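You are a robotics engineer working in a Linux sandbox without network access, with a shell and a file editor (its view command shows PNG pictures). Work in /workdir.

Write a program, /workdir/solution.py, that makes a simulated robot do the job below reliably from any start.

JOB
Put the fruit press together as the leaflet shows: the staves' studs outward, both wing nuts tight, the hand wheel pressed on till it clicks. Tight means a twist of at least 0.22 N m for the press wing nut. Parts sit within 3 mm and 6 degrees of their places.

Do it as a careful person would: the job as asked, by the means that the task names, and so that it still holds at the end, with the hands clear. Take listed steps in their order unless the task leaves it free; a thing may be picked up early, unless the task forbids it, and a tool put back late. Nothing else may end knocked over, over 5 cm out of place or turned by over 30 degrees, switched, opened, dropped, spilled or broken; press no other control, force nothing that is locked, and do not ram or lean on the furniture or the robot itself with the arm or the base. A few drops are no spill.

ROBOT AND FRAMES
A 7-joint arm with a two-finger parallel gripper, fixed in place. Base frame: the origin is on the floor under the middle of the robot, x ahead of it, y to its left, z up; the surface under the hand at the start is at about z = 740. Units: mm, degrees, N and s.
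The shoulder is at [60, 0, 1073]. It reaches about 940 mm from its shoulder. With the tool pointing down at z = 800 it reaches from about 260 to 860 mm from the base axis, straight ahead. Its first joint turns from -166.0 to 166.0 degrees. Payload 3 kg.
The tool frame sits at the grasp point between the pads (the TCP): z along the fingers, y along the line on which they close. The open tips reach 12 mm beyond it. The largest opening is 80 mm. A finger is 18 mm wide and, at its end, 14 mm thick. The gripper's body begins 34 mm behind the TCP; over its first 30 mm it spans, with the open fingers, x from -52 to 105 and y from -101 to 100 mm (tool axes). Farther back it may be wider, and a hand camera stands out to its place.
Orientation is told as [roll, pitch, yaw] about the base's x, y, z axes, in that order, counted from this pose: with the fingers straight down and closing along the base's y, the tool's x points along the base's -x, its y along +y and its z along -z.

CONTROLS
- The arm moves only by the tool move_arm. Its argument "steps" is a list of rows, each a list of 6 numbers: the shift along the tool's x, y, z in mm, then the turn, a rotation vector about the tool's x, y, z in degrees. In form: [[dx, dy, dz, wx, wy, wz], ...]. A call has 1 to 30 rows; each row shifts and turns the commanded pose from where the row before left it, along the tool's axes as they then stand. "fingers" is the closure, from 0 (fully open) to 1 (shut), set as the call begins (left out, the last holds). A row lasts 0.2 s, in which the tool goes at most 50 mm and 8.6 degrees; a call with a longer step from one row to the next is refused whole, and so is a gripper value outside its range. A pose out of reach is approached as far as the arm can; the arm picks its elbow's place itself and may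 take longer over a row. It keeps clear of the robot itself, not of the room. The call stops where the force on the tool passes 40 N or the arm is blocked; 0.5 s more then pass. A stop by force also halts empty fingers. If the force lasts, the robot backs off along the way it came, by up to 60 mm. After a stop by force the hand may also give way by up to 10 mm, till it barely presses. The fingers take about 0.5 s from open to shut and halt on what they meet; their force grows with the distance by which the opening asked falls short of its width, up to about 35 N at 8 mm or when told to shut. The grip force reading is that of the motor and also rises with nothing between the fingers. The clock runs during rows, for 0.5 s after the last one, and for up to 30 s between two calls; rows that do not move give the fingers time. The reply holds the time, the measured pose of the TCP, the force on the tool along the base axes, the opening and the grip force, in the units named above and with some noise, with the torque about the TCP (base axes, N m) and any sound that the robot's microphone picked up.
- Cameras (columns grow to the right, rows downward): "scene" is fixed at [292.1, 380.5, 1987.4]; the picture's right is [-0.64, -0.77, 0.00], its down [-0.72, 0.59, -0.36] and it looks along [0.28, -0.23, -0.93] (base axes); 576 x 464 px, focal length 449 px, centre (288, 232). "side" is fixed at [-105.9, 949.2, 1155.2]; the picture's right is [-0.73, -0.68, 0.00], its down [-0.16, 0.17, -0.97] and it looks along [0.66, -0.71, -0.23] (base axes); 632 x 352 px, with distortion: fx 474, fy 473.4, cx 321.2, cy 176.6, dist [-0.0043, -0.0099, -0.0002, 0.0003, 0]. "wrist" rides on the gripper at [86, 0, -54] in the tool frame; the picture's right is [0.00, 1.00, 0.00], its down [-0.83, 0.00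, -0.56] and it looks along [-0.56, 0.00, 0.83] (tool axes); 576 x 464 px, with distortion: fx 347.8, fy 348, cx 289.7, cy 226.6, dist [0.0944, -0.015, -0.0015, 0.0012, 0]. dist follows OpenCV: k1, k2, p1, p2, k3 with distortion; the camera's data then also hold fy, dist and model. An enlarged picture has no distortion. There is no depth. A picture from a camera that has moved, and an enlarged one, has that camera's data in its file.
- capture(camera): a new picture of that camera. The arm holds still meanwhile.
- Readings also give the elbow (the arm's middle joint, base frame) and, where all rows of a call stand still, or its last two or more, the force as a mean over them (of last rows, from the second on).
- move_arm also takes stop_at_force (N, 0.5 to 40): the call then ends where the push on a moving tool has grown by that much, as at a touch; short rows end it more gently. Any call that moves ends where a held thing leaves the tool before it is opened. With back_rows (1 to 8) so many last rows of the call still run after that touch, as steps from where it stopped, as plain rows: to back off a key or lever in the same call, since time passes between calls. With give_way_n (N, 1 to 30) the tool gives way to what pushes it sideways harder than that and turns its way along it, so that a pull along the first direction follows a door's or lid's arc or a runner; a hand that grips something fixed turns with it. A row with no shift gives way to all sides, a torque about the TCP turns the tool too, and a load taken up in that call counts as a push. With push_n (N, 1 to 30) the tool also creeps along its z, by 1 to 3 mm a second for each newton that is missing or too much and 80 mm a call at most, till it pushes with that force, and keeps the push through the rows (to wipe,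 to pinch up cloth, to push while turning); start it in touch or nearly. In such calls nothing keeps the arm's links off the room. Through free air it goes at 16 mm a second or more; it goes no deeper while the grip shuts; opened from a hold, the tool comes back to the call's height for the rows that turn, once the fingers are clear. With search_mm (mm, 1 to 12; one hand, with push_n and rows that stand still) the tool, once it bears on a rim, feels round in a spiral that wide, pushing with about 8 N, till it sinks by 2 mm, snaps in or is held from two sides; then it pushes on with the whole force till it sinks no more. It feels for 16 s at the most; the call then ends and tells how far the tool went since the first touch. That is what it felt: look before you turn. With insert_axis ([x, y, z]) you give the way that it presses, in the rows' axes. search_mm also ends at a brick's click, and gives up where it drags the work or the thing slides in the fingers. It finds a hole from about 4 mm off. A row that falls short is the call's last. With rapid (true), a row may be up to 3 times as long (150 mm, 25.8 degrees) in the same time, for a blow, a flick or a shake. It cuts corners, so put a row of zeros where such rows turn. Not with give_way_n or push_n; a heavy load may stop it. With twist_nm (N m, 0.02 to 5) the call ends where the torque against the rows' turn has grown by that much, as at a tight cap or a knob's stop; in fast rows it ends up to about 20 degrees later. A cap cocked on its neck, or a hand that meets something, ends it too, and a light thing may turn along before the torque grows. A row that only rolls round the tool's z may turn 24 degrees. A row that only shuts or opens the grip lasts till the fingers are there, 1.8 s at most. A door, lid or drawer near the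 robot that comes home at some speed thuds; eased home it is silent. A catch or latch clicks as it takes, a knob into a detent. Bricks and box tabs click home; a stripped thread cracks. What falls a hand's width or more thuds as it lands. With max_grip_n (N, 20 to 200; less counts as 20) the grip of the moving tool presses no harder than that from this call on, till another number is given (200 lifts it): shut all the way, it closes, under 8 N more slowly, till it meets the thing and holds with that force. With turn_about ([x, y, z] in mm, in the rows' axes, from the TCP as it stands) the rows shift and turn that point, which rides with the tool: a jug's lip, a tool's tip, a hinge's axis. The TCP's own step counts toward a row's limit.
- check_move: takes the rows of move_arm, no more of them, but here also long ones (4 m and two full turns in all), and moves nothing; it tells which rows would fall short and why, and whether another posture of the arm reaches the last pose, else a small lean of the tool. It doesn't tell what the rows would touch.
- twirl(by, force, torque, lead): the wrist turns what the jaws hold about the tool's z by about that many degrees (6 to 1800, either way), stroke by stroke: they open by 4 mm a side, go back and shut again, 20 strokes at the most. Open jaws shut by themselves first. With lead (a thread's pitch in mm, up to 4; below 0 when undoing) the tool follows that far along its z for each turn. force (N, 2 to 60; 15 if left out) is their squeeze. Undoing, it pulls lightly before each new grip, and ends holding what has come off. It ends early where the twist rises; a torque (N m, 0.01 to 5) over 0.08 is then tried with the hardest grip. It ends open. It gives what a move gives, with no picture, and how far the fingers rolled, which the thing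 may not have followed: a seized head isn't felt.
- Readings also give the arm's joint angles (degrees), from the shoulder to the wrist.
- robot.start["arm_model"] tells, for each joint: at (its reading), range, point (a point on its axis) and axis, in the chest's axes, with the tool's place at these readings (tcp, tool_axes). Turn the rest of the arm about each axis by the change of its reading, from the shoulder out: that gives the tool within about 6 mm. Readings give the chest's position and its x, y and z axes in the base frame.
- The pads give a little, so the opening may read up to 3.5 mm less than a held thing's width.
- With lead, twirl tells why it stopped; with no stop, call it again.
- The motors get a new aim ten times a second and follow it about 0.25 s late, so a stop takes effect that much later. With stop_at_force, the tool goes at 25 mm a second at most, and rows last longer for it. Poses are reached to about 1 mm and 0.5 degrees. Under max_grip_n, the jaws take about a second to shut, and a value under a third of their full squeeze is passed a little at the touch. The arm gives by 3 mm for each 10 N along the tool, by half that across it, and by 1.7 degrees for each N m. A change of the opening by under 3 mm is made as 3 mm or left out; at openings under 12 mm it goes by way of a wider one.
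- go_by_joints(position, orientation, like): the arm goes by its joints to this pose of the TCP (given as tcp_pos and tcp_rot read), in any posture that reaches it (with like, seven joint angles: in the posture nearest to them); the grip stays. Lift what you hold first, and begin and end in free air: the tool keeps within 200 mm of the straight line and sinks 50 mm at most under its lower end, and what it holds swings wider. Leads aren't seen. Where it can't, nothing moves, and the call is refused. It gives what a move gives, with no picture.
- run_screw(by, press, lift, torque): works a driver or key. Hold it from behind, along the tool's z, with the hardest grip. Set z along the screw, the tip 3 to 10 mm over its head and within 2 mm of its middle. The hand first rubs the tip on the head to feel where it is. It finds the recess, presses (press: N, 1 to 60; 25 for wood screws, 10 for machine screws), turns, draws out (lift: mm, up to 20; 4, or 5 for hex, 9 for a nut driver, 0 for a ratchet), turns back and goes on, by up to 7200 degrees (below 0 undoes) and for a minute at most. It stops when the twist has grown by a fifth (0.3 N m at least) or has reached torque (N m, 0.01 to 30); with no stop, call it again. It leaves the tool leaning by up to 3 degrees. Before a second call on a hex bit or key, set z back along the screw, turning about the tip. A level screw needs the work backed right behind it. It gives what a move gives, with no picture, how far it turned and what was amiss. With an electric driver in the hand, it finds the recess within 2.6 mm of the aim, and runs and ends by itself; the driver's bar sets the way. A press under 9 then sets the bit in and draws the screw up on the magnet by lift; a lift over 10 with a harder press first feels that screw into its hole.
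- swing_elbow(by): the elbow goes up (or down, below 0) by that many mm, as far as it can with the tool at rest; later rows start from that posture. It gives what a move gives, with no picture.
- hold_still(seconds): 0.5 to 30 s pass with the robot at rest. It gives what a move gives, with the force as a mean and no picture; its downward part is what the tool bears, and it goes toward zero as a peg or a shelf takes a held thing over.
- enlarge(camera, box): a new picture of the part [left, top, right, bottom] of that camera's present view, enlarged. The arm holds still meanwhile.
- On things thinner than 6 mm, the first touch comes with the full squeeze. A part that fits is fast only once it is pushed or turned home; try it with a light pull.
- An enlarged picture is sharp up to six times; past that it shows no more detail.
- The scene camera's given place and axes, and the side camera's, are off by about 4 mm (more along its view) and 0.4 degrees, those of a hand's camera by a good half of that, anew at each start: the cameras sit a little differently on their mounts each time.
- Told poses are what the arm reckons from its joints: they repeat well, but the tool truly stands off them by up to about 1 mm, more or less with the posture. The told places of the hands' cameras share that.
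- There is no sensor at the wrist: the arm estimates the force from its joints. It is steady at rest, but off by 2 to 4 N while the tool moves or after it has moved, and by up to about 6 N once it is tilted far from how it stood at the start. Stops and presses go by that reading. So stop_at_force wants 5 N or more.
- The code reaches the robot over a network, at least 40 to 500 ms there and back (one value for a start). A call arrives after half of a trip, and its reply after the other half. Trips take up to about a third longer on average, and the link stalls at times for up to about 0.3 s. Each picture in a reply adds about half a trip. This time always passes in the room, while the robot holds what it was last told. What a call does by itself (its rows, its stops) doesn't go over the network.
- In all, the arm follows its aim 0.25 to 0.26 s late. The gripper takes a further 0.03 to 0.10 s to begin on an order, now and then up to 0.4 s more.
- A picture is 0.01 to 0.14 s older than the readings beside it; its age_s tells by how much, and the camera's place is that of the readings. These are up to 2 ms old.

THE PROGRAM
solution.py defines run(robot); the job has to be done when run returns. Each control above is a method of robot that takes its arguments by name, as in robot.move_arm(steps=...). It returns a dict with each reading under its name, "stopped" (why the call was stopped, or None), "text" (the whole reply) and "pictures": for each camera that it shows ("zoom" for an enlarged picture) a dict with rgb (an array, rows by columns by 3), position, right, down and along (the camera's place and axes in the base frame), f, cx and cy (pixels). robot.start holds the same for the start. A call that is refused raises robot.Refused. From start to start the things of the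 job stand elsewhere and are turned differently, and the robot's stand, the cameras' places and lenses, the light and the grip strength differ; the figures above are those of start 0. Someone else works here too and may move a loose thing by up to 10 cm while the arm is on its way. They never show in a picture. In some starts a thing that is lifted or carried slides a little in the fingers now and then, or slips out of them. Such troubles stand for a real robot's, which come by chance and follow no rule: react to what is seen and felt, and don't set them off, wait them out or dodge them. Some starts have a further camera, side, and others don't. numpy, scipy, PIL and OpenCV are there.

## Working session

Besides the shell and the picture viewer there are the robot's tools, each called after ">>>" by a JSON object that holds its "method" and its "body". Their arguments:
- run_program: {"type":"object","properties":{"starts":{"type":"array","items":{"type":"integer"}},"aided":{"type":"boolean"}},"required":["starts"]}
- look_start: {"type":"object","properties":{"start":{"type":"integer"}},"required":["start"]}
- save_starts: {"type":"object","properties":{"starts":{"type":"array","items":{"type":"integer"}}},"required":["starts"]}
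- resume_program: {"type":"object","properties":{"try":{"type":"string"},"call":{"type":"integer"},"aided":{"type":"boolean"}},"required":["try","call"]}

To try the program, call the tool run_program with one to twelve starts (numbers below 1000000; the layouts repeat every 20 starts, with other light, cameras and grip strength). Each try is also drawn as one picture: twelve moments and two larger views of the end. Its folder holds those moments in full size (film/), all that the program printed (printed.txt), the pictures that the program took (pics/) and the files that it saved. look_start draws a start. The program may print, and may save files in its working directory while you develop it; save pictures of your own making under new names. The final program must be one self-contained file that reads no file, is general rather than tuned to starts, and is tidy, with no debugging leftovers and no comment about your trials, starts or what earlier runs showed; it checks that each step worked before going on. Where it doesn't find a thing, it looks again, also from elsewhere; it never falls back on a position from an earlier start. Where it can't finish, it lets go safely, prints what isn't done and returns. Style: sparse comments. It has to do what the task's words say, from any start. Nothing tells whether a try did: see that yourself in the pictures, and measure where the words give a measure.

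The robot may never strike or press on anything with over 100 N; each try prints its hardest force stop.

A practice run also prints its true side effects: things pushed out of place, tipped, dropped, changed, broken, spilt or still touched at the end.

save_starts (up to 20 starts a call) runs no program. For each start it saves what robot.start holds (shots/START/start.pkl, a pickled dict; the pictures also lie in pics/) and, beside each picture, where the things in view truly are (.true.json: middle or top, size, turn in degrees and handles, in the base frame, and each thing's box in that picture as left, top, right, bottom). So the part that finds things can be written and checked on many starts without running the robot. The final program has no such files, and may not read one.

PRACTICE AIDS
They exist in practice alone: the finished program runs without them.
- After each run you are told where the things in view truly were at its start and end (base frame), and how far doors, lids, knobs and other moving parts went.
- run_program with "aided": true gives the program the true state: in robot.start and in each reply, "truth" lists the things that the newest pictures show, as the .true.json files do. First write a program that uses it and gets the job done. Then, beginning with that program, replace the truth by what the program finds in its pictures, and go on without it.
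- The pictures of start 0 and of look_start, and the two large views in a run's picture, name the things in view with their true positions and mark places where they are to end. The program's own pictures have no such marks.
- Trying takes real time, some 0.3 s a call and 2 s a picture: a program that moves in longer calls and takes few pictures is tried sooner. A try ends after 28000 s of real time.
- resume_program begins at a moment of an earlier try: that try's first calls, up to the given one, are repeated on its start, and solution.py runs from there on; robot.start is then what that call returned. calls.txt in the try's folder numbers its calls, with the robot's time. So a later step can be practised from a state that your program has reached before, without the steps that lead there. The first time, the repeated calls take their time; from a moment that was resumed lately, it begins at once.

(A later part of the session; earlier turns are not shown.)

```bash
cd /workdir; cat dev/p5_world.py dev/p6_plan.py
```

```text
# ---------------------------------------------------------------- what stands where

UPRIGHT = np.eye(4)
ON_TABLE, ANYHOW = (12, 12, 1.5, 0.3, 0.3, 10), (12, 12, 12, 15, 15, 15)


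def lying(length, height, roll=0):
    return pose((0, length / 2, height)) @ turn(X * 90) @ turn(Z * roll)


class Kind:
    """rests lists the poses in which it may be found, each with the turn after which it looks the same."""

    def __init__(self, name, shape, count, rests, doubt=ON_TABLE, least=0.4):
        self.name, self.shape, self.count, self.rests, self.doubt, self.least = name, shape, count, rests, doubt, least


press = Kind("press", PRESS, 1, [(UPRIGHT, 360)])
leaflet = Kind("leaflet", LEAFLET, 1, [])
basket = Kind("basket", BASKET, 1, [])
rack = Kind("rack", RACK, 1, [(UPRIGHT, 360)], least=0.33)
sleeve = Kind("sleeve", SLEEVE, 2, [(pose(Z * 4), 1), (lying(125, 11), 180)], (12, 12, 6, 4, 4, 10), 0.33)
yoke = Kind("yoke", YOKE, 1, [(UPRIGHT, 180)])
ring = Kind("ring", RING, 1, [(UPRIGHT, 45)], least=0.45)
hoop = Kind("hoop", HOOP, 1, [(UPRIGHT, 180)])
wheel = Kind("hand wheel", WHEEL, 1, [(UPRIGHT, 90)], least=0.33)
stave = Kind("stave", STAVE, 8, [(lying(100, z), 180) for z in (6, 20, 31)] + [(lying(100, 18, 90), 180), (pose(Z * 3), 180)], ANYHOW, 0.33)
nut = Kind("wing nut", NUT, 2, [(lying(25, 9), 360), (UPRIGHT, 180)], (8, 8, 4, 10, 10, 10), 0.33)
LOOSE = [sleeve, yoke, ring, hoop, wheel, stave, nut]


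class Thing:
    def __init__(self, kind, T):
        self.kind, self.shape, self.T = kind, kind.shape, T
        self.placed, self.known, self.views, self.failed = False, False, [], []

    @property
    def centre(self):
        return apply(self.T, self.shape.centre)


class World:
    def __init__(self, table):
        self.table = table
        self.things = []
        self.bounds = None

    def all(self, kind):
        return [t for t in self.things if t.kind is kind]

    def around(self, point, reach, *leave):
        return [t for t in self.things if t not in leave and norm(t.centre - point) < reach + t.shape.radius]

    def screens(self, point, *leave):
        return [(t.shape, t.T) for t in self.around(point, 220, *leave) if t.kind not in (leaflet, basket)]

    def taken(self, shape, T):
        """Whether a pose sinks into the table or into something already known."""
        points = apply(T, shape.cloud[::1 + len(shape.cloud) // 300])
        shared = points[:, 2] < self.table - 5
        for other in self.around(apply(T, shape.centre), shape.radius):
            local = apply(inv(other.T), points)
            shared |= within(other.shape.solids, local, -1.5)
            if other.kind is leaflet:
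                shared |= (local[:, 0] > 0) & (np.abs(local[:, 1]) < 205)
        return shared.mean() > 0.33

    def seek(self, kind, views, middle, reach):
        """Adds the things of a kind that are missing and show in the views."""
        middle, shape = np.array([*middle[:2], self.table]), kind.shape
        while wanted := kind.count - len(self.all(kind)):
            known = [apply(t.T, (s.corners - s.centre) * (1.12 if t.kind is basket else 1) + s.centre)
                     for t in self.things if t.kind in (kind, basket, leaflet, yoke) for s in t.shape.solids]
            guesses = [g for rest, period in kind.rests for g in search(shape, rest, views, middle, reach, 2 * wanted + 3, (0, period), known)]
            found = []
            for score, T in sorted(guesses, key=lambda g: -g[0])[:6 * wanted + 6]:
                centre = apply(T, shape.centre)
                if score < 0.25 or self.taken(shape, T) or any(q > 0.55 and norm(apply(F, shape.centre) - centre) < 15 for q, F in found):
                    continue
                T, quality = fit(shape, T, views, kind.doubt, (9, 6, 3, 1.5, 1), self.screens(centre))
                found.append((quality, T))
            best = max([q for q, _ in found if q > kind.least], default=1)
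            for quality, T in sorted(found, key=lambda f: -f[0]):
                if quality > max(kind.least, 0.75 * best) and len(self.all(kind)) < kind.count and not self.taken(shape, T):
                    self.things.append(Thing(kind, T))
                    self.things[-1].q = quality #dev
            if kind.count - len(self.all(kind)) == wanted:
                return

    def refit(self, thing, view):
        """Follows a thing into a new view; tells whether it is still there."""
        shape, others = thing.shape, self.screens(thing.centre, thing)
        doubt = np.array(thing.kind.doubt) * (0.4, 0.4, 0.25, 0.4, 0.4, 0.4)
        starts = [thing.T @ turn(Z * roll) for roll in ((0, 16, -16) if thing.kind is nut else (0,))]
        T, quality = max((fit(shape, T, [view], doubt, (9, 6, 4, 2, 1), others) for T in starts), key=lambda f: f[1])
        say("refit", thing.kind.name, "%.2f" % quality, apply(T, shape.centre) - thing.centre, gap(T, thing.T)[1]) #dev
        if quality < 0.75 * thing.kind.least:
            return False
        thing.known = True
        thing.views = thing.views[-2:] * bool(norm(apply(T, shape.centre) - thing.centre) < 5) + [view]
        thing.T = fit(shape, T, thing.views, doubt, (1.5, 0.8), others)[0]
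        if thing.kind is stave:
            self.orient(thing, thing.views, others)
        self.settle(thing, view.eye)
        return True

    def settle(self, thing, eye):
        """Moves a thing along the line of sight onto the table if it all but touches it."""
        height = apply(thing.T, thing.shape.hull.corners)[:, 2].min() - self.table
        if height < 3:
            thing.T = moved(thing.T, (eye - thing.centre) * -height / (eye - thing.centre)[2])

    def orient(self, thing, views, others):
        """Tells a stave's top and its stud's side by the bevel and the stud; returns the lead over the next best."""
        trials = []
        spots = np.vstack([block((-3, 0, 3), (9.1,), (71, 74, 77)), block((-12, 12), (4.6,), (66, 74, 82))])
        for flip in ((0, 0, 0), X * 180, Y * 180, Z * 180):
            T, quality = fit(STAVE, thing.T @ pose(Z * 50, rot(flip)) @ pose(Z * -50), views, ANYHOW, (2, 1, 0.6), others)
            points, stud = apply(T, spots), []
            for view in views:
                shown = view.shows(points)
                for shape, place in [(STAVE, T), *others]:
                    shown &= ~shape.hides(place, points, view.eye)
                if shown[:9].sum() > 4 and shown[9:].sum() > 2:
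                    u, v = view.project(points[shown])[0].round().astype(int).T
                    found, n = shades(view.rgb[v, u]), shown[:9].sum()
                    stud += list(np.clip(norm(found[:n] - np.median(found[n:], axis=0)) / 0.1 - 0.7, 0, 1))
            sunk = max(0, self.table - 1 - apply(T, STAVE.hull.corners)[:, 2].min())
            trials.append((quality + (0.3 * np.mean(stud) - 0.12 if stud else 0) - 0.02 * sunk - 0.2 * (T[2, 2] < -0.95), T))
        trials.sort(key=lambda t: -t[0])
        thing.T = trials[0][1]
        say('orient', np.array([t[0] for t in trials])) #dev
        return trials[0][0] - trials[1][0]

    def seek_backdrop(self, kind, views):
        """The leaflet and the basket face the same way as the press."""
        base = self.all(press)[0].T
        facing = heading(base[:, 0])
        guesses = search(kind.shape, UPRIGHT, views, base[:3, 3], 700, 20, (facing - 12, facing + 14), eye=(-400, 0, 500))
        for score, T in guesses:
            if score > 0.12 and apply(inv(base), T[:3, 3])[0] > 120 and not self.taken(kind.shape, T):
                self.things.append(Thing(kind, T))
                self.things[-1].q = score #dev
                return


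# ---------------------------------------------------------------- grips and free ways

PLAY = 5.5
FINGER_POINTS = np.vstack([Shape(hand(0)[:1], step=4).cloud, hand(0)[0]])
BODY_POINTS = np.vstack([Shape([s], step=7).cloud for s in hand(0)[2:5]])
FLANGE_POINTS = Shape(hand(0)[5:], step=22).cloud
BALL_POINTS = np.vstack([circle(r, z, n) for r, z, n in ((0, -62, 1), (30, -54, 7), (54, -30, 11), (62, 0, 13))])
PAD_POINTS = np.array([(x, 0, z) for x in np.arange(-8.25, 9, 1.5) for z in np.arange(-7.25, 12, 1.5)])


def finger_points(*openings):
    one = np.vstack([FINGER_POINTS + Y * opening / 2 for opening in openings])
    return np.vstack([one, one * (1, -1, 1)])


def carry(poses, points):
    return np.float32(points) @ np.float32(poses[:, :3, :3].transpose(0, 2, 1)) + np.float32(poses[:, None, :3, 3])


def aimed(eye, target, spin):
    z = unit(target - eye)
    x = unit(np.cross(toward(spin), z))
    return pose(eye, np.column_stack([x, np.cross(z, x), z]))


def slant_cost(tools):
    return (np.degrees(np.arccos(np.clip(-tools[..., 2, 2], -1, 1))) / 48) ** 3


class Grip:
    """The tool's pose on a part. Only final grips may set it into the press; some can only drag it."""

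    def __init__(self, G, width, cost, final, lifts):
        self.G, self.width, self.cost, self.final, self.lifts = G, width, cost, final, lifts
        self.opening = max(width + 2 * PLAY, 16)


def pinches(shape, width, axis, side, spots, leans, turns=1, final=False, lifts=True, cost=0.0):
    """Grips that close along axis and come from side, leaning about the axis, the fingers' lowest corner level with a spot."""
    grips, axis, side = [], np.array(axis, float), np.array(side, float)
    for spot, lean, flip in itertools.product(spots, leans, (1, -1)):
        z = rot(axis * lean) @ -side
        R = np.column_stack([np.cross(axis * flip, z), axis * flip, z])
        corner = R @ (-9 * np.sign(np.round(R[:, 0] @ side, 6)), 0, 12)
        G = pose(spot - 0.55 * corner - 0.45 * side * (corner @ side), R)
        pads = [within(shape.solids, apply(G, PAD_POINTS + Y * s * (width / 2 - 0.3) + off)).sum() * 2.25 for s in (1, -1) for off in (X * 2, X * -2, Z * -2)]
        if min(pads) > 8 and not within(shape.solids, apply(G, finger_points(width + 0.8)[::2])).any():
            unseen = apply(inv(G), shape.centre)[0] > 60
            grips += [Grip(turn(Z * 360 * k / turns) @ G, width, cost + 120 / min(pads) + 3 * unseen, final, lifts) for k in range(turns)]
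    return grips


def all_grips():
    leans, few = range(-60, 61, 10), range(-40, 41, 10)
    out = toward(22.5)
    return {
        stave: [g for s in (1, -1) for g in
                pinches(STAVE, 36, X, Y * s, [(0, -s * y, z) for y in (0.5, 3, 5.5) for z in (10, 22, 36, 50, 64, 76, 88)], leans)
                + pinches(STAVE, 9, Y, X * s, [(-s * 2, 0, z) for z in (15, 35, 55, 87)], leans)
                + pinches(STAVE, 36, X, Z * s, [(0, 0, 50 + s * 32)], leans)]
        + pinches(STAVE, 9, Y, Z, [(0, 0, 79.5)], few, final=True),
        nut: [g for s in (1, -1) for g in pinches(NUT, 43, X, Y * s, [(0, -s * y, z) for y in (5.5, 7.7) for z in (12, 15, 18)], range(-55, 56, 5))]
        + pinches(NUT, 43, X, Z, [(0, 0, 13.5)], [0], final=True),
        ring: pinches(RING, 16.85, out, Z, [57.2 * out + Z * 12.5], few, 8, True),
        hoop: pinches(HOOP, 7.6, Y, Z, [(83, 0, 2.5)], few, 2, True) + pinches(HOOP, 3.8, out, Z, [64.4 * out + Z * 3], few, 8, cost=1),
        sleeve: pinches(SLEEVE, 22, X, Z, [(0, 0, 116)], range(0, 41, 10), 24, True)
        + pinches(SLEEVE, 22, X, Z, [(0, 0, 105)], range(0, 51, 10), 24, cost=1)
        + pinches(SLEEVE, 22, X, Y, [(0, -8, z) for z in (65, 85, 105)], range(-50, 51, 25), 24, cost=1),
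        yoke: pinches(YOKE, 9, X, Z, [(0, 0, 82.5)], range(-50, 51, 10), 2, True)
        + pinches(YOKE, 9, Y, Z, [(0, 0, 82.5)], range(-50, 51, 10), 2, True, cost=2)
        + pinches(YOKE, 26, Y, Z, [(x, 0, 24) for x in (70, 95, 118)], leans, 2, lifts=False),
        wheel: pinches(WHEEL, 24.6, X, Z, [(0, 0, 9)], few, 4, True)
        + pinches(WHEEL, 9, unit(X + Y), Z, [40.3 * unit(X + Y) + Z * 1.5], few, 4, cost=1),
    }


class Relief:
    """The height of everything on the table, on a grid."""
    CELL = 1.5

    def __init__(self, world, *leave):
        centres = np.array([t.centre[:2] for t in world.things])
        self.low = centres.min(0) - 300
        self.maps = {0: np.full(((np.ptp(centres, axis=0) + 600) / self.CELL).astype(int), world.table, np.float32)}
        for thing in world.things:
            for solid in thing.shape.solids if thing not in leave else ():
                self.stamp(solid, thing.T, 14 if thing.kind in (leaflet, basket) else 0)

    def stamp(self, solid, T, pad):
        corners = apply(T, solid.corners)[:, :2] - self.low
        (i0, j0), (i1, j1) = (np.int32((corners.min(0) - pad) / self.CELL), np.int32((corners.max(0) + pad) / self.CELL) + 2)
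        x, y = (self.low[k] + self.CELL * np.arange(*ends) for k, ends in enumerate(((i0, i1), (j0, j1))))
        top, bottom = np.full((len(x), len(y)), np.inf), np.full((len(x), len(y)), -np.inf)
        for a, b, c, d in solid.planes @ inv(T):
            z = -(a * x[:, None] + b * y + d - pad) / (c if abs(c) > 1e-6 else 1e-6)
            top, bottom = (np.minimum(top, z), bottom) if c > -1e-6 else (top, np.maximum(bottom, z))
        patch = self.maps[0][i0:i1, j0:j1]
        np.maximum(patch, np.where(top > bottom, top, -np.inf), out=patch, casting="unsafe")

    def above(self, points, margin):
        """How high points are over the highest thing within a margin of them."""
        n = round(margin / self.CELL)
        if n not in self.maps:
            self.maps[n] = cv2.dilate(self.maps[0], cv2.getStructuringElement(cv2.MORPH_ELLIPSE if 1 < n < 9 else cv2.MORPH_RECT, (2 * n + 1,) * 2))
        i, j = (np.clip((points[..., k] - self.low[k]) / self.CELL + 0.5, 0, self.maps[0].shape[k] - 1).astype(int) for k in (0, 1))
        return points[..., 2] - self.maps[n][i, j]

    def gaps(self, poses, points, *margins):
        """Per margin and pose, the least height of points that ride with the pose."""
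        chunks = (carry(poses[i:i + 60], points) for i in range(0, len(poses), 60))
        return np.hstack([[self.above(chunk, m).min(1) for m in margins] for chunk in chunks])


class Move:
    """A grip, where the tool takes the part, and the pose that the part is brought to."""

    def __init__(self, grip, tool, q, cost, way_out):
        self.grip, self.tool, self.q, self.cost, self.way_out = grip, tool, q, cost, way_out
        self.goal = self.goal_q = None


class Planner:
    def __init__(self, world, arm):
        self.world, self.arm, self.kin = world, arm, arm.kin
        self.grips = all_grips()

    def arm_clear(self, relief, tools, q, margin):
        balls = (self.kin.balls(q)[:, :, None] + BALL_POINTS).reshape(len(q), -1, 3)
        return np.minimum(relief.above(balls, margin).min(1), relief.gaps(tools, FLANGE_POINTS, margin)[0]) > margin / 2

    def costs(self, relief, tools, openings):
        """A cost for the cramp at each tool pose, infinite where it can't be taken, and the postures."""
        tools = np.reshape(tools, (-1, 4, 4))
        cost, q = np.where(tools[:, 2, 2] < -0.3, 0.0, np.inf), np.zeros((len(tools), 7))
        groups = [(finger_points(o), np.isclose(openings, o), 1.5, 0.8, 4.5) for o in np.unique(openings)]
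        for points, chosen, margin, height, wide in groups + [(BODY_POINTS, True, 4.5, 2.5, 12)]:
            index = np.flatnonzero(np.isfinite(cost) & chosen)
            if len(index):
                tight, loose = relief.gaps(tools[index], points, margin, wide)
                cost[index] += np.where(tight < height, np.inf, 2.0 * (loose < height) + 0.6 * np.maximum(0, 2.5 * height - tight))
        index = np.flatnonzero(np.isfinite(cost))
        if len(index):
            q[index], ok = self.kin.posture(tools[index])
            ok &= self.arm_clear(relief, tools[index], q[index], 12)
            strain = np.maximum(0, 45 - q[index, 3]) / 8 + np.maximum(0, 20 - self.kin.room(q[index])) / 8
            cost[index] += np.where(ok, strain + slant_cost(tools[index]), np.inf)
        return cost, q

    def way_out(self, thing, relief):
        """The level shift that frees a thing from what lies over it: zero if nothing does, None if there is no way."""
        points = apply(thing.T, thing.shape.cloud)
        points = points[points[:, 2] > np.percentile(points[:, 2], 20)]
        if (relief.above(points, 0) < -6).sum() <= 2:
            return np.zeros(3)
        cover = [t for t in self.world.around(thing.centre, thing.shape.radius, thing) if t.kind is thing.kind]
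        if any((Relief(self.world, *[t for t in self.world.things if t is not other]).above(points, 0) < -6).sum() > 2 for other in cover):
            return None
        for distance, angle in itertools.product((20, 40, 60, 80), range(0, 360, 15)):
            shift = toward(angle) * distance
            if relief.above(points + shift, 3).min() > -3 and not any(self.bumps(thing, shift * s) for s in (0.3, 0.6)):
                return shift

    def bumps(self, thing, shift):
        points = apply(thing.T, thing.shape.cloud) + shift + Z
        return any(within(t.shape.solids, apply(inv(t.T), points), 1.5).any() for t in self.world.around(thing.centre, 150, thing))

    def takes(self, thing):
        """The ways to take hold of a thing where it lies, cheapest first."""
        relief, others = Relief(self.world), Relief(self.world, thing)
        way_out = self.way_out(thing, others)
        if way_out is None:
            return []
        grips, tools, extra = [], [], []
        for grip in self.grips[thing.kind]:
            tool = thing.T @ grip.G
            slope = np.degrees(np.arcsin(tool[2, 1]))
            if tool[2, 2] < -0.3 and abs(slope) < 35:
                grips, tools, extra = grips + [grip], tools + [tool], extra + [grip.cost]
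                if abs(slope) > 3 and not grip.final:
                    pivot = apply(tool, (0, -np.sign(slope) * grip.width / 2, 9))
                    level = pose(pivot, align(tool[:3, 1], tool[:3, 1] * (1, 1, 0))) @ pose(-pivot) @ tool
                    grips, tools, extra = grips + [grip], tools + [level], extra + [grip.cost + 0.5 + abs(slope) / 8]
        if not grips:
            return []
        cost, q = self.costs(relief, tools, [g.opening for g in grips])
        cost += extra + np.abs(q - self.arm.q).max(1) / 80
        for failed in thing.failed:
            cost += [6 / (1 + norm(np.divide(gap(failed, tool), (15, 15))) ** 2) for tool in tools]
        moves = []
        for i in np.argsort(cost)[:np.isfinite(cost).sum()]:
            if others.gaps(tools[i][None], finger_points(grips[i].width + 2), 0)[0, 0] > 0.3:
                moves.append(Move(grips[i], tools[i], q[i], cost[i], way_out))
        return moves

    def retake(self, thing, move, before):
        """The move's tool pose now that the thing is better known, or None if the move no longer fits."""
        shift, swing = gap(thing.T @ pose(thing.shape.centre), before @ pose(thing.shape.centre))
        if shift > 12 or swing > 12 and thing.kind is not sleeve:
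            return None
        spot = apply(move.tool, Z * 5)
        tool = moved(move.tool, apply(thing.T @ inv(before), spot) - spot) if thing.kind is sleeve else thing.T @ inv(before) @ move.tool
        tools = np.array([moved(tool, Z * lift) for lift in (0, 0.7, 1.4, 2.1)])
        cost = self.costs(Relief(self.world), tools, [move.grip.opening] * 4)[0]
        return tools[np.isfinite(cost).argmax()] if np.isfinite(cost).any() else None

    def effort(self, thing):
        return min([m.cost + 4 * (not m.grip.final) for m in self.takes(thing)], default=99) - 3 * thing.known + 2 * len(thing.failed)

    def hindrances(self, thing):
        """The loose neighbours of a thing, those that are most in the way first."""
        near, everything, freed = self.world.around(thing.centre, 130, thing), self.world.things, {}
        for other in [t for t in near if t.kind in LOOSE and not t.placed]:
            self.world.things = [t for t in everything if t is not other]
            freed[other] = len(self.takes(thing)) - norm(other.centre - thing.centre) / 1000
        self.world.things = everything
        return sorted(freed, key=freed.get, reverse=True)

    def relay(self, thing, moves):
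        """A move that sets the thing upright at a free place, or else one that at least gets it there."""
        spots = self.free_spots(thing, 3)
        leans = (0, 12, -12, 22, -22) if thing.kind is nut else (0,)
        options = [[(turn(X * lean), abs(lean) / 10) for lean in leans]]
        if min((norm(spot - thing.centre * (1, 1, 0) - Z * self.world.table) for spot, _ in spots), default=0) > 40:
            options.append([(pose(R=thing.T[:3, :3]), 0)])
        for rests in options:
            goals, extra = [], []
            for (rest, price), (spot, cost), yaw in itertools.product(rests, spots, range(0, 360, 45)):
                lift = -apply(rest, thing.shape.centre) * (1, 1, 0) - Z * apply(rest, thing.shape.hull.corners)[:, 2].min()
                goals, extra = goals + [flat(*spot, yaw) @ moved(rest, lift)], extra + [price + cost]
            if goals and (move := self.bring(thing, moves, goals, np.array(extra))):
                return move

    def touches(self, thing):
        """Tool poses in which the shut fingertips rest on a thing, with their costs."""
        own, tips = Relief(self.world, *[t for t in self.world.things if t is not thing]), finger_points(0)
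        spots = apply(thing.T, [(x, 0, z) for x in (0, -11, 11) for z in (50, 30, 70, 12, 88)]) if thing.kind is stave else [thing.centre]
        out, tools, extra = heading(thing.centre - self.kin.shoulder), [], []
        for lean, side, spin in itertools.product((0, 12, 24, 36, 46), (0, 45, -45, 90, -90, 180), range(0, 360, 90)):
            R = rot(Z * (out + side)) @ rot(Y * -lean) @ rot(Z * spin) @ DOWN
            heights = tips @ R[2]
            toe = R @ tips[heights < heights.min() + 0.3].mean(0)
            tools += [pose(spot - toe, R) for spot in spots]
            extra += [norm(spot - thing.centre) / 15 for spot in spots]
        tools = np.array(tools)
        tools[:, 2, 3] -= own.gaps(tools, tips, 0)[0]
        cost, q = self.costs(Relief(self.world, thing), tools, [0] * len(tools))
        return [Move(None, tools[i], q[i], cost[i] + extra[i], None) for i in np.flatnonzero(np.isfinite(cost))]

    def drag(self, thing, moves):
        """A move that slides a thing, gripped or under the fingertips, to where it is easier to take."""
        if not moves and thing.kind in (stave, nut) and thing.centre[2] < self.world.table + 40:
            moves = self.touches(thing)
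        moves = sorted(moves, key=lambda m: m.cost)[:60]
        start, relief, shifts = thing.T, Relief(self.world, thing), []
        for angle in range(0, 360, 20) if moves else ():
            free = next((d for d in range(5, 126, 10) if self.bumps(thing, toward(angle) * d)), 135) - 10
            shifts += [toward(angle) * d for d in (35, 70, 110) if d <= free]
        best = None
        for shift in shifts:
            cost = np.array([m.cost for m in moves]) + norm(shift) / 60
            for share in (1, 0.66, 0.33):
                cost += self.costs(relief, [moved(m.tool, shift * share) for m in moves], [m.grip.width if m.grip else 0 for m in moves])[0] / 6
            if np.isfinite(cost.min()):
                thing.T = moved(start, shift)
                later = [m.cost for m in self.takes(thing) if m.grip.lifts]
                thing.T = start
                total = cost.min() + (min(later) - np.log(len(later)) if later else 12 + (shift @ unit(thing.centre - self.kin.shoulder)) / 20)
                if best is None or total < best[0]:
                    best = total, moves[cost.argmin()], shift
        if best:
            best[1].cost, best[1].way_out = best[0], best[2]
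            return best[1]

    def bring(self, thing, moves, goals, extra=0.0, hover=40.0):
        """The cheapest of the moves that can set the thing at one of the goals."""
        relief, goals = Relief(self.world, thing), np.array(goals)
        moves = [m for m in moves if m.grip.lifts and ((goals @ m.grip.G)[:, 2, 2] < -0.3).any()]
        moves.sort(key=lambda m: m.cost + slant_cost(goals @ m.grip.G).min())
        batch = max(1, 400 // len(goals))
        for first in range(0, min(len(moves), 12 * batch), batch):
            some = moves[first:first + batch]
            tools = np.concatenate([goals @ m.grip.G for m in some])
            cost, q = self.costs(relief, tools, np.repeat([m.grip.opening for m in some], len(goals)))
            cost += np.concatenate([m.cost + extra + np.abs(q[k * len(goals):(k + 1) * len(goals)] - m.q).max(1) / 80 for k, m in enumerate(some)])
            for i in np.argsort(cost)[:min(12, np.isfinite(cost).sum())]:
                move = some[i // len(goals)]
                rises = [(move.q, moved(move.tool, move.way_out + Z * 45)), (q[i], moved(tools[i], Z * hover))]
                if all(self.kin.track(start, [end] * 2) is not None for start, end in rises):
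                    move.goal, move.goal_q, move.cost = goals[i % len(goals)], q[i], cost[i]
                    return move

    def free_spots(self, thing, count):
        """Clear places on the table, among the things and within easy reach."""
        relief, base = Relief(self.world, thing), self.world.all(press)[0].T
        spots = np.array([self.kin.shoulder * (1, 1, 0) + toward(a) * r + Z * self.world.table for a in range(-120, 121, 3) for r in range(380, 690, 30)])
        spots = spots[(spots[:, :2] @ self.world.bounds[:, :2].T + self.world.bounds[:, 2]).max(1) < 0]
        room = sum(15 * (relief.above(spots, m) > -1) for m in range(15, 136, 15))
        tall = sum(relief.above(spots, m) < -60 for m in (120, 150))
        cost = (np.maximum(0, thing.shape.radius + 55 - room) / 8 + tall + np.abs(norm(spots - self.kin.shoulder * (1, 1, 0) - Z * self.world.table) - 520) / 100
                + (norm(spots - thing.centre) + norm(spots - base[:3, 3])) / 400)
        cost[room < thing.shape.radius] = np.inf
        chosen = []
        while len(chosen) < count and np.isfinite(cost.min()):
            chosen.append((spots[cost.argmin()], cost.min()))
            cost[norm(spots - chosen[-1][0]) < 90] = np.inf
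        return chosen

    def viewpoint(self, thing, distance, mount, wish=Z):
        """A tool pose and posture from which the camera sees a thing, from as near the wished side as the room allows."""
        relief, points = Relief(self.world), apply(thing.T, thing.shape.cloud[::1 + len(thing.shape.cloud) // 60])
        screens, tools, extra = self.world.screens(thing.centre, thing), [], []
        for side in [Z] + [rot(Z * a) @ rot(Y * lean) @ Z for lean in (18, 36) for a in range(0, 360, 45)]:
            for far in (1, 1.4):
                eye = thing.centre + side * distance * far
                hidden = np.any([shape.hides(T, points, eye) for shape, T in screens] + [points[:, 0] * 0], axis=0).mean()
                tools += [aimed(eye, thing.centre, spin) @ inv(mount) for spin in range(0, 360, 45)]
                extra += [angle_between(side, wish) / 18 + 10 * hidden + 6 * (far - 1)] * 8
        tools = np.array(tools)
        cost, q = self.costs(relief, tools, [40] * len(tools))
        cost += extra + np.abs(q - self.arm.q).max(1) / 50
        cost[relief.gaps(tools, np.vstack([finger_points(0, 80)[::5], BODY_POINTS[::5]]), 27)[0] < 30] = np.inf
        if not np.isfinite(cost.min()):
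            raise Blocked(f"the {thing.kind.name} can't be looked at")
        return tools[cost.argmin()], q[cost.argmin()]

    def route(self, goal, q_goal, riders, relief):
        """The way to a goal: poses up and then across by the joints, the posture there, and poses straight down."""
        start, q_start = self.arm.pose, self.arm.q
        points = np.vstack([riders, BODY_POINTS[::2]])
        for level in np.arange(0, 420, 35) + min(start[2, 3], goal[2, 3]):
            (up, q_up), (down, q_down) = (self.rise(T, q, level) for T, q in ((start, q_start), (goal, q_goal)))
            tools = self.kin.forward(np.linspace(q_up, q_down, 60))[0]
            steps = np.cumsum([0] + [max(d / 44, a / 7.6) for d, a in map(gap, tools, tools[1:])])
            shares = np.interp(np.linspace(0, steps[-1], int(steps[-1]) + 2), steps, np.linspace(0, 1, 60))
            qs = q_up + np.outer(shares, q_down - q_up)
            across = self.kin.forward(qs)[0]
            slanted = [T for leg in (up, down) for T in leg if norm(T[:2, 3] - leg[0][:2, 3]) > 1]
            if relief.gaps(np.concatenate([across, np.reshape(slanted, (-1, 4, 4))]), points, 22)[0].min() > 16 and self.arm_clear(relief, across, qs, 22).all():
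                return up + up[1:][-1:] + list(across[1:-1]) + down[-1:], q_down, down[::-1]
        raise Blocked("there is no free way")

    def rise(self, T, q, level):
        """Poses from T up to a level, drawing in where the arm runs out of length, and the last posture."""
        path, q = [T], self.kin.solve(q[None], T[None], 8)[0][0]
        while path[-1][2, 3] < level - 3:
            inward = unit((self.kin.shoulder - path[-1][:3, 3]) * (1, 1, 0))
            for draw in (0, 12, 30):
                ahead = moved(path[-1], Z * min(35, level - path[-1][2, 3]) + inward * draw)
                found = self.kin.track(q, [ahead])
                if found is not None and (found[0, 3] > min(q[3], 36) or draw == 30):
                    break
            if found is None:
                break
            path, q = path + [ahead], found[0]
        return path, q
```

```bash
cd /workdir; cat dev/p7_job.py
```

```text
# ---------------------------------------------------------------- looking and handling

TABLE, ABOVE = 740.0, 45.0


class Worker:
    def __init__(self, robot):
        self.robot, self.arm, self.camera = robot, Arm(robot), Camera(robot.start)
        self.world = World(TABLE)
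        self.planner = Planner(self.world, self.arm)
        self.held = self.in_hand = self.move = None

    @property
    def base(self):
        return self.world.all(press)[0].T

    def picture(self, points=None):
        """A view of the wrist camera, enlarged round the points if there are any."""
        plain = self.camera.plain
        if points is not None:
            plain.told = self.arm.pose @ self.camera.mount
            uv = plain.project(points)[0]
            half = plain.size / 2 * np.clip((np.ptp(uv, axis=0) + 50) / plain.size, 0.25, 1).max()
            middle = np.clip((uv.min(0) + uv.max(0)) / 2, half, plain.size - half)
        if points is None or half[0] > 0.42 * plain.size[0]:
            reply = self.robot.capture(camera="wrist")
        else:
            reply = self.robot.enlarge(camera="wrist", box=[int(v) for v in (*(middle - half), *(middle + half))])
        return View(self.camera, self.arm.opening, reply["pictures"].get("zoom") or reply["pictures"]["wrist"])

    def go(self, T, q, opening=None):
        arm = self.arm
        riders = finger_points(arm.opening, opening or arm.opening)[::3]
        if self.held:
            riders = np.vstack([riders, apply(self.in_hand, self.held.shape.cloud[::1 + len(self.held.shape.cloud) // 400])])
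        across, q_top, down = self.planner.route(T, q, riders, Relief(self.world, self.held))
        there = arm.through(across[1:])
        astray = norm(np.subtract(*arm.kin.balls(np.array([arm.q, q_top]))))[:3].max()
        if not there or astray > 25: say("go", len(across), len(down), there, astray, arm.q - q_top, arm.reply["stopped"]) #dev
        if not there and arm.reply["stopped"] and norm(arm.force) > 15:
            raise Blocked("the arm met something")
        if not there or astray > 25:
            arm.jump(down[0], q_top)
        if len(down) > 1 or opening is not None:
            arm.through(down[1:] + [T] * max(0, 3 - len(down)), opening=opening)
        if gap(arm.pose, T)[0] > 8:
            raise Blocked("the arm didn't get there")

    def sweep(self, azimuth, height, turned):
        """Views of the whole table, from a near and a far row."""
        views, kin = [], self.arm.kin
        stations = [(a, 380, 520, 0) for a in (-42, -14, 14, 42)] + [(a, 650, 690, 180) for a in (36, 12, -12, -36)]
        if self.arm.pose[2, 3] < TABLE + 330:
            self.arm.through(self.planner.rise(self.arm.pose, self.arm.q, TABLE + 380)[0][1:])
        for angle, radius, seen, spin in stations:
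            out, foot = toward(azimuth + angle + turned), kin.shoulder * (1, 1, 0) + Z * TABLE
            tools = [aimed(foot + out * (radius - draw) + Z * height, foot + out * seen, heading(out) + spin) @ inv(self.camera.mount)
                     for draw in range(0, 200, 20)]
            q, ok = kin.posture(tools)
            if ok.any() and self.arm.jump(tools[ok.argmax()], q[ok.argmax()]):
                views.append(self.picture())
        return views

    def survey(self):
        """Finds the press and everything round it."""
        world, camera, views = self.world, self.camera, []
        ahead = np.array([*self.arm.pose[:2, 3], TABLE])
        score, T = search(PRESS, UPRIGHT, [camera.plain], ahead, 550, 1)[0]
        for azimuth in np.array((0, 60, -60)) + heading((T[:3, 3] if score > 0.3 else ahead) - self.arm.kin.shoulder):
            views = self.sweep(azimuth, 490, 0)
            camera.table = table_shade([v.rgb for v in views])
            world.seek(press, views, self.arm.kin.shoulder + toward(azimuth) * 600, 450)
            if world.things:
                break
        else:
            raise Trouble("the press wasn't found")
        base = world.things[0]
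        base.T = fit(PRESS, base.T, views, (20, 20, 0.3, 0.1, 0.1, 10), (5, 4, 3, 2, 1.5, 1, 1), calibrate=True)[0]
        for kind in (leaflet, basket):
            world.seek_backdrop(kind, views)
        for kind in [rack] + LOOSE:
            world.seek(kind, views, apply(base.T, X * -70), 700)
        say("survey", score, azimuth, [(t.kind.name, round(getattr(t, "q", 0), 2)) for t in world.things]) #dev
        world.bounds = ConvexHull([t.centre[:2] for t in world.things]).equations
        close = []
        for side in (90, 180, 270):
            self.go(*self.planner.viewpoint(base, 300, camera.mount, unit(toward(azimuth + side) + 1.2 * Z)))
            close.append(self.picture(apply(base.T, PRESS.hull.corners)))
        base.T, quality = fit(PRESS, base.T, views + close, (5, 5, 0.5, 0.1, 0.1, 2), (3, 2, 1.5, 1, 0.7), world.screens(base.centre, base), calibrate=True)
        say("press", quality, base.T[:3, 3], rotvec(base.T[:3, :3]), camera.error[:3, 3], rotvec(camera.error[:3, :3])) #dev
        for thing in world.things[1:]:
            if thing.kind not in (leaflet, basket):
                thing.T = fit(thing.shape, thing.T, views, thing.kind.doubt, (3, 1.5, 1), world.screens(thing.centre, thing))[0]
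                world.settle(thing, thing.centre + Z)

    def search_all(self):
        """Looks over the table again for whatever is missing."""
        for height, turned in ((470, 6), (430, -8), (500, 14)):
            missing = [kind for kind in LOOSE if len(self.world.all(kind)) < kind.count]
            if missing:
                views = self.sweep(heading(self.base[:3, 3] - self.arm.kin.shoulder), height, turned)
                for kind in missing:
                    self.world.seek(kind, views, apply(self.base, X * -70), 700)

    def find_again(self, thing):
        """Forgets a thing that isn't where it was and looks for it, first nearby."""
        say("LOST", thing.kind.name, thing.centre) #dev
        world, views = self.world, []
        for side in (Z, toward(heading(thing.centre) + 120) + 2 * Z, toward(heading(thing.centre) - 120) + 2 * Z):
            world.things.remove(thing) if thing in world.things else None
            self.go(*self.planner.viewpoint(thing, 340, self.camera.mount, side))
            views.append(self.picture())
            if len(views) > 1:
                world.seek(thing.kind, views, thing.centre, 220)
                if len(world.all(thing.kind)) == thing.kind.count:
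                    return
        self.search_all()

    def inspect(self, thing):
        """A good look at a thing from above; tells whether it is there."""
        tall = thing.centre[2] > TABLE + 45
        side = Z + 0.7 * tall * unit((self.arm.kin.shoulder - thing.centre) * (1, 1, 0))
        self.go(*self.planner.viewpoint(thing, 170 + 1.3 * thing.shape.radius, self.camera.mount, side))
        if self.world.refit(thing, self.picture(apply(thing.T, thing.shape.hull.corners))):
            return True
        self.find_again(thing)
        return False

    def lower(self, level, slow, force=7.0):
        """Straight down to a level, the last millimetres by feel; returns how far above it the tool stopped."""
        arm = self.arm
        if arm.pose[2, 3] > level + slow + 5:
            arm.shift(Z * (level + slow - arm.pose[2, 3]), 30)
        arm.shift(Z * (level - arm.pose[2, 3]), 2.5, stop_at_force=force)
        say("lower", arm.pose[2, 3] - level, arm.force, bool(arm.reply["stopped"])) #dev
        return arm.pose[2, 3] - level

    def take(self, thing, move):
        """Grips a thing; tells whether it is held as planned."""
        arm, grip, before = self.arm, move.grip, thing.T
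        self.go(moved(move.tool, Z * ABOVE), move.q, grip.opening)
        if not self.world.refit(thing, self.picture(apply(thing.T, thing.shape.hull.corners))):
            self.find_again(thing)
            return False
        check(thing) #dev
        tool = self.planner.retake(thing, move, before)
        if tool is None:
            say("replan") #dev
            thing.failed.append(move.tool)
            return False
        arm.through([moved(tool, Z * ABOVE), moved(tool, Z * 20)], step=15)
        arm.shift((tool - arm.pose)[:3, 3], 3, stop_at_force=7)
        say("down", (arm.pose - tool)[:3, 3], arm.force, bool(arm.reply["stopped"])) #dev
        if arm.pose[2, 3] < tool[2, 3] + 2.5:
            arm.grip(0)
            say("gripped", arm.opening, grip.width, arm.reply["gripper_force"], arm.force) #dev
            if max(0.7, grip.width - 4) < arm.opening < grip.width + 1.5:
                seen = inv(arm.pose) @ thing.T
                spot = apply(grip.G, Z * 5)
                turned = pose(R=align(seen[:3, :3] @ grip.G[:3, 1], Y) @ seen[:3, :3])
                self.in_hand = moved(turned, apply(seen, spot) * (1, 0, 1) - apply(turned, spot))
                self.held, self.move, arm.width, thing.views = thing, move, arm.opening, []
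                return True
            arm.grip(max(grip.opening, arm.opening + 6))
        thing.failed.append(tool)
        thing.known = False
        arm.shift(Z * ABOVE)
        return False

    def recover(self):
        """Looks for the part that has slipped out of the fingers."""
        thing, self.held = self.held, None
        say("SLIP", thing.kind.name, self.arm.pose[:3, 3]) #dev
        thing.T, thing.known = self.arm.pose @ self.in_hand, False
        thing.T = moved(thing.T, Z * (TABLE + 20 - thing.centre[2]))
        self.find_again(thing)

    def see_held(self, view):
        """Measures how the part sits in the fingers."""
        thing = self.held
        T, quality = fit(thing.shape, view.tool @ self.in_hand, [view], (3, 0.5, 3, 1.5, 5, 1.5), (5, 3, 1.5, 0.8, 0.5), frame=view.tool)
        d = inv(view.tool) @ T @ inv(self.in_hand) #dev
        say("in hand", thing.kind.name, "%.2f" % quality, d[:3, 3], rotvec(d[:3, :3])) #dev
        if quality > 0.25:
            self.in_hand = inv(view.tool) @ T
        thing.T = view.tool @ self.in_hand
        check(thing) #dev
        return quality > 0.25

    def let_go(self):
        thing, self.held = self.held, None
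        thing.T = self.arm.pose @ self.in_hand
        self.arm.grip(self.move.grip.opening)
        self.arm.shift(Z * ABOVE, step=20)

    def carry(self, thing, move, height):
        """Takes a thing and brings it to a height over its goal."""
        say("MOVE", thing.kind.name, thing.centre, "cost %.1f" % move.cost, "w", move.grip.width, "G", move.grip.G[:3, 3], move.grip.G[:3, 2], "z", move.tool[:3, 2], "->", move.goal[:3, 3], move.goal[:3, 2]) #dev
        if not self.take(thing, move):
            return False
        self.arm.through([moved(self.arm.pose, by) for by in (Z * 2, Z * 2 + move.way_out, Z * 25 + move.way_out)], step=15)
        self.go(moved(move.goal @ move.grip.G, Z * height), move.goal_q)
        return True

    def set_down(self, goal):
        """Sets the held part on the table, from just over its place."""
        thing = self.held
        self.see_held(self.picture(apply(self.arm.pose @ self.in_hand, thing.shape.hull.corners)))
        tool = goal @ inv(self.in_hand)
        self.arm.through([moved(tool, Z * 20), moved(tool, Z * 4)], step=20)
        self.lower(tool[2, 3] - 2, 6, 5)
        self.let_go()
        thing.known = angle_between(thing.T[:3, 2], Z) < 5
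        if thing.T[2, 2] > 0.85:
            thing.T = flat(*thing.T[:2, 3], TABLE, heading(thing.T[:, 0]))

    def put_away(self):
        """Frees the hand of what it holds, at a clear place."""
        arm, grip = self.arm, Grip(inv(self.in_hand), self.move.grip.width, 0, False, True)
        self.held.T = arm.pose @ self.in_hand
        say("PUT AWAY", self.held.kind.name) #dev
        move = self.planner.relay(self.held, [Move(grip, arm.pose, arm.q, 0, np.zeros(3))])
        if not move:
            raise Trouble(f"there is no place for the {self.held.kind.name}")
        self.go(moved(move.goal @ grip.G, Z * 20), move.goal_q)
        self.set_down(move.goal)

    def drag(self, thing, move):
        arm = self.arm
        say("DRAG", thing.kind.name, thing.centre, move.cost, move.way_out, move.tool[:3, 2], bool(move.grip)) #dev
        if move.grip:
            if not self.take(thing, move):
                return
            arm.shift(move.way_out + Z, 5, stop_at_force=18)
            self.let_go()
        else:
            self.go(moved(move.tool, Z * ABOVE), move.q, 0)
            self.lower(move.tool[2, 3] - 6, 14, 5)
            start = arm.pose
            arm.shift(Z * -2.5)
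            say("pressed", arm.force) #dev
            arm.shift(move.way_out, 5, stop_at_force=22)
            say("dragged", arm.pose[:3, 3] - start[:3, 3], arm.force) #dev
            thing.T = moved(thing.T, (arm.pose - start)[:3, 3] * (1, 1, 0))
            arm.shift(Z * ABOVE)
        thing.views, thing.known = [], False

    def rearrange(self, thing):
        """Moves a thing to where it is easier to take; tells whether there was a way to try."""
        if not thing.known and not self.inspect(thing):
            return True
        moves = self.planner.takes(thing)
        if move := self.planner.relay(thing, moves):
            if self.carry(thing, move, 20):
                self.set_down(move.goal)
        elif move := self.planner.drag(thing, moves):
            self.drag(thing, move)
        return bool(move)

    def fetch(self, kind, goals, height):
        """Gets a loose part of a kind into a grip that can set it at one of the goals, and holds it over that."""
        planner = self.planner
        for _ in range(16):
            if all(t.placed for t in self.world.all(kind)):
                self.search_all()
            loose = sorted((t for t in self.world.all(kind) if not t.placed), key=planner.effort)
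            if not loose:
                raise Trouble(f"a {kind.name} wasn't found")
            thing = loose[0]
            if not thing.known and not self.inspect(thing):
                continue
            if thing.views: check(thing) #dev
            if move := planner.bring(thing, [m for m in planner.takes(thing) if m.grip.final], goals, hover=height):
                if self.carry(thing, move, height):
                    return
            elif not any(map(self.rearrange, loose)) and not any(map(self.rearrange, planner.hindrances(thing))):
                break
        raise Trouble(f"no {kind.name} could be taken")


# ---------------------------------------------------------------- the job

HOVER = 6.0
OFFSETS = [np.zeros(3), np.zeros(3), X, -X, Y, -Y]


class Job(Worker):
    def aim_at(self, goal, reference, engage):
        """The tool pose that puts the held part at the goal, from one picture of both."""
        low = apply(moved(goal, Z * engage), self.held.shape.hull.corners * (1, 1, 0.3))
        view = self.picture(np.vstack([low, apply(reference.T, reference.shape.hull.corners)]) if self.held.kind is stave else None)
        self.see_held(view)
        others = self.world.screens(reference.centre, reference)
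        T, quality = fit(reference.shape, reference.T, [view], (1, 1, 0.5, 0.05, 0.05, 0.3), (2, 1, 0.6, 0.4), others, frame=pose(goal[:3, 3]))
        seen = T @ inv(reference.T) @ goal if quality > 0.2 else goal
        say("target", reference.kind.name, "%.2f" % quality, seen[:3, 3] - goal[:3, 3], rotvec(seen[:3, :3] @ goal[:3, :3].T)) #dev
        return seen @ inv(self.in_hand)

    def insert(self, goal, engage, reference):
        """Lowers the held part onto its place, which it enters engage mm before it is home."""
        arm, thing = self.arm, self.held
        for offset in OFFSETS:
            tool = moved(self.aim_at(goal, reference, engage), offset)
            if Relief(self.world, thing).gaps(tool[None], BODY_POINTS, 1.5)[0, 0] < 1:
                break
            arm.home_in(moved(tool, Z * (engage + 1.5)), self.in_hand[:3, 3])
            left = self.lower(tool[2, 3] - 1, engage + 10, 8) - 1
            if left > 1.5 and abs(left - engage) > 3:
                left = self.lower(tool[2, 3] - 1, engage + 10, 14) - 1
            if left < max(3, engage / 5):
                say("IN", thing.kind.name, (arm.pose @ self.in_hand - goal)[:3, 3]) #dev
                return
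            arm.through([moved(tool, Z * (engage + HOVER))], step=10)
        raise Blocked(f"the {thing.kind.name} doesn't go in")

    def seated(self, thing, goal):
        """Looks whether a part that was let go sits at its place."""
        thing.T, others = goal, self.world.screens(goal[:3, 3], thing)
        views, corners = [], apply(goal, thing.shape.hull.corners)
        for side in (None, 120, -120):
            if side:
                self.go(*self.planner.viewpoint(thing, 260, self.camera.mount, toward(heading(thing.centre) + side) + Z))
            views.append(self.picture(corners))
            T, quality = fit(thing.shape, goal, views, (1.5, 1.5, 5, 3, 3, 4), (7, 4, 2, 1, 0.7), others)
            off = norm(apply(T, thing.shape.centre) - thing.centre), angle_between(T[:3, 2], Z)
            say("seated", thing.kind.name, "%.2f" % quality, apply(T, thing.shape.centre) - thing.centre, off[1]) #dev
            if quality > 0.25 and off[0] < 2.5 and off[1] < 4:
                thing.placed = True
                check(thing) #dev
                checkpoint(self) #dev
                return True
        thing.T, thing.known = T, False
        return False

    def plain_fit(self, goal, engage, reference):
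        self.insert(goal, engage, reference)
        self.let_go()
        return goal

    def screw_fit(self, goal, engage, reference):
        """Starts a nut by its wing tips, then drives the wings round with the fingers' edges till it is tight."""
        arm = self.arm
        back = arm.q[6] + 100
        goal = goal @ turn(Z * back)
        arm.roll(arm.pose @ turn(Z * -back / 2), -back / 2)
        self.insert(goal, engage, reference)
        start, axis = arm.pose, apply(arm.pose @ self.in_hand, Z * 6)
        arm.follow([pose(axis - Z * k / 20, rot(Z * -8 * k)) @ pose(-axis) @ start for k in range(1, 26)])
        centre = pose((*axis[:2], self.base[2, 3] + NUT_SEAT + 27), rot(Z * (heading(arm.pose[:, 1]) - 90 + 148)) @ DOWN)
        self.held = arm.width = None
        arm.grip(54)
        arm.through([centre @ turn(Z * 148)], step=5)
        for _ in range(20):
            arm.roll(centre, -102, opening=54)
            if not arm.roll(centre, 102, wait=4, opening=24, twist_nm=0.55):
                say("twist", _, arm.rolled(centre), arm.reply["wrist_torque"], arm.force) #dev
                arm.roll(centre, arm.rolled(centre) - 8)
                tight = not arm.roll(centre, arm.rolled(centre) + 45, step=4, twist_nm=0.5) and "torque" in arm.reply["stopped"]
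                say("again", tight, arm.rolled(centre), arm.reply["wrist_torque"], arm.force) #dev
                if tight:
                    break
                arm.roll(centre, 102)
        else:
            raise Trouble("a wing nut doesn't get tight")
        wings = heading(arm.pose[:, 0]) + 45
        arm.roll(centre, arm.rolled(centre) - 20)
        arm.shift(Z * ABOVE, step=20)
        return flat(*goal[:2, 3], self.base[2, 3] + NUT_SEAT, wings)

    def click_fit(self, goal, engage, reference):
        arm = self.arm
        arm.heard.clear()
        self.insert(goal, engage, reference)
        for force in (24, 32, 39):
            level = arm.pose[2, 3]
            arm.shift(Z * -20, 1, stop_at_force=force)
            say("push", arm.pose[2, 3] - level, arm.force, arm.heard) #dev
            clicked = any(word in line for line in arm.heard for word in ("snap", "click"))
            arm.shift(Z * 0.5)
            if clicked:
                self.let_go()
                return moved(goal, Z * -1.3)
        self.let_go()
        raise Trouble("the hand wheel doesn't click")

    def install(self, kind, place, yaws, engage, reference, fix):
        """Fetches a part and fixes it at a place on the press, till it is seen to sit there."""
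        goals = [self.base @ place @ turn(Z * yaw) for yaw in yaws]
        for _ in range(8):
            try:
                if self.arm.width:
                    self.put_away()
                elif self.held:
                    self.recover()
                self.fetch(kind, goals, engage + HOVER)
                thing = self.held
                if self.seated(thing, fix(self.move.goal, engage, self.world.all(reference)[0])):
                    return
            except (Slip, Blocked) as trouble:
                say("BLOCKED", trouble) #dev
                print(f"Trying again: {trouble}.")
        raise Trouble(f"the {kind.name} doesn't stay in its place")

    def steps(self):
        """The leaflet's steps, each with its name."""
        plain, round_about = self.plain_fit, range(0, 360, 15)
        yield "stave ring", (ring, pose(Z * RING_SEAT), range(0, 360, 45), 10.4, press, plain)
        for k, angle in enumerate((22.5, -22.5, 67.5, -67.5, 112.5, -112.5, 157.5, -157.5), 1):
            yield f"stave {k}", (stave, flat(0, 0, STAVE_SEAT, angle - 90) @ pose(Y * SLOT_RADIUS), [0], 18, ring, plain)
        yield "hoop", (hoop, pose(Z * HOOP_SEAT), (0, 180), 22.5, press, plain)
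        for k, post in enumerate(POSTS, 1):
            yield f"sleeve {k}", (sleeve, pose((*post, SLEEVE_SEAT)), round_about, POST_TOP - SLEEVE_SEAT, press, plain)
        yield "yoke", (yoke, pose(Z * YOKE_SEAT), (90, 270), POST_TOP - YOKE_SEAT - 27, press, plain)
        for k, post in enumerate(POSTS, 1):
            yield f"wing nut {k}", (nut, pose((*post, POST_TOP - 8)), round_about, 8, yoke, self.screw_fit)
        yield "hand wheel", (wheel, pose(Z * WHEEL_SEAT), range(0, 360, 90), 18, yoke, self.click_fit)

    def leave(self):
        """Lets go of whatever is held and lifts the hand clear."""
        arm = self.arm
        with contextlib.suppress(Trouble):
            if arm.width:
                self.put_away()
        with contextlib.suppress(Trouble):
            if arm.width:
                self.lower(TABLE, 400, 6)
                self.let_go()
        arm.through(self.planner.rise(arm.pose, arm.q, max(arm.pose[2, 3] + 70, TABLE + 250))[0][1:])


def run(robot):
    job = Job(robot)
    steps = list(job.steps())
    try:
        job.survey()
        while steps:
            say("STEP", steps[0][0]) #dev
            job.install(*steps[0][1])
            steps.pop(0)
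        print("The press is put together.")
    except (Trouble, robot.Refused) as trouble:
        say("TROUBLE", trouble) #dev
        print(f"Stopped because {trouble}. Not done: {', '.join(name for name, _ in steps)}.")
    job.leave()
```

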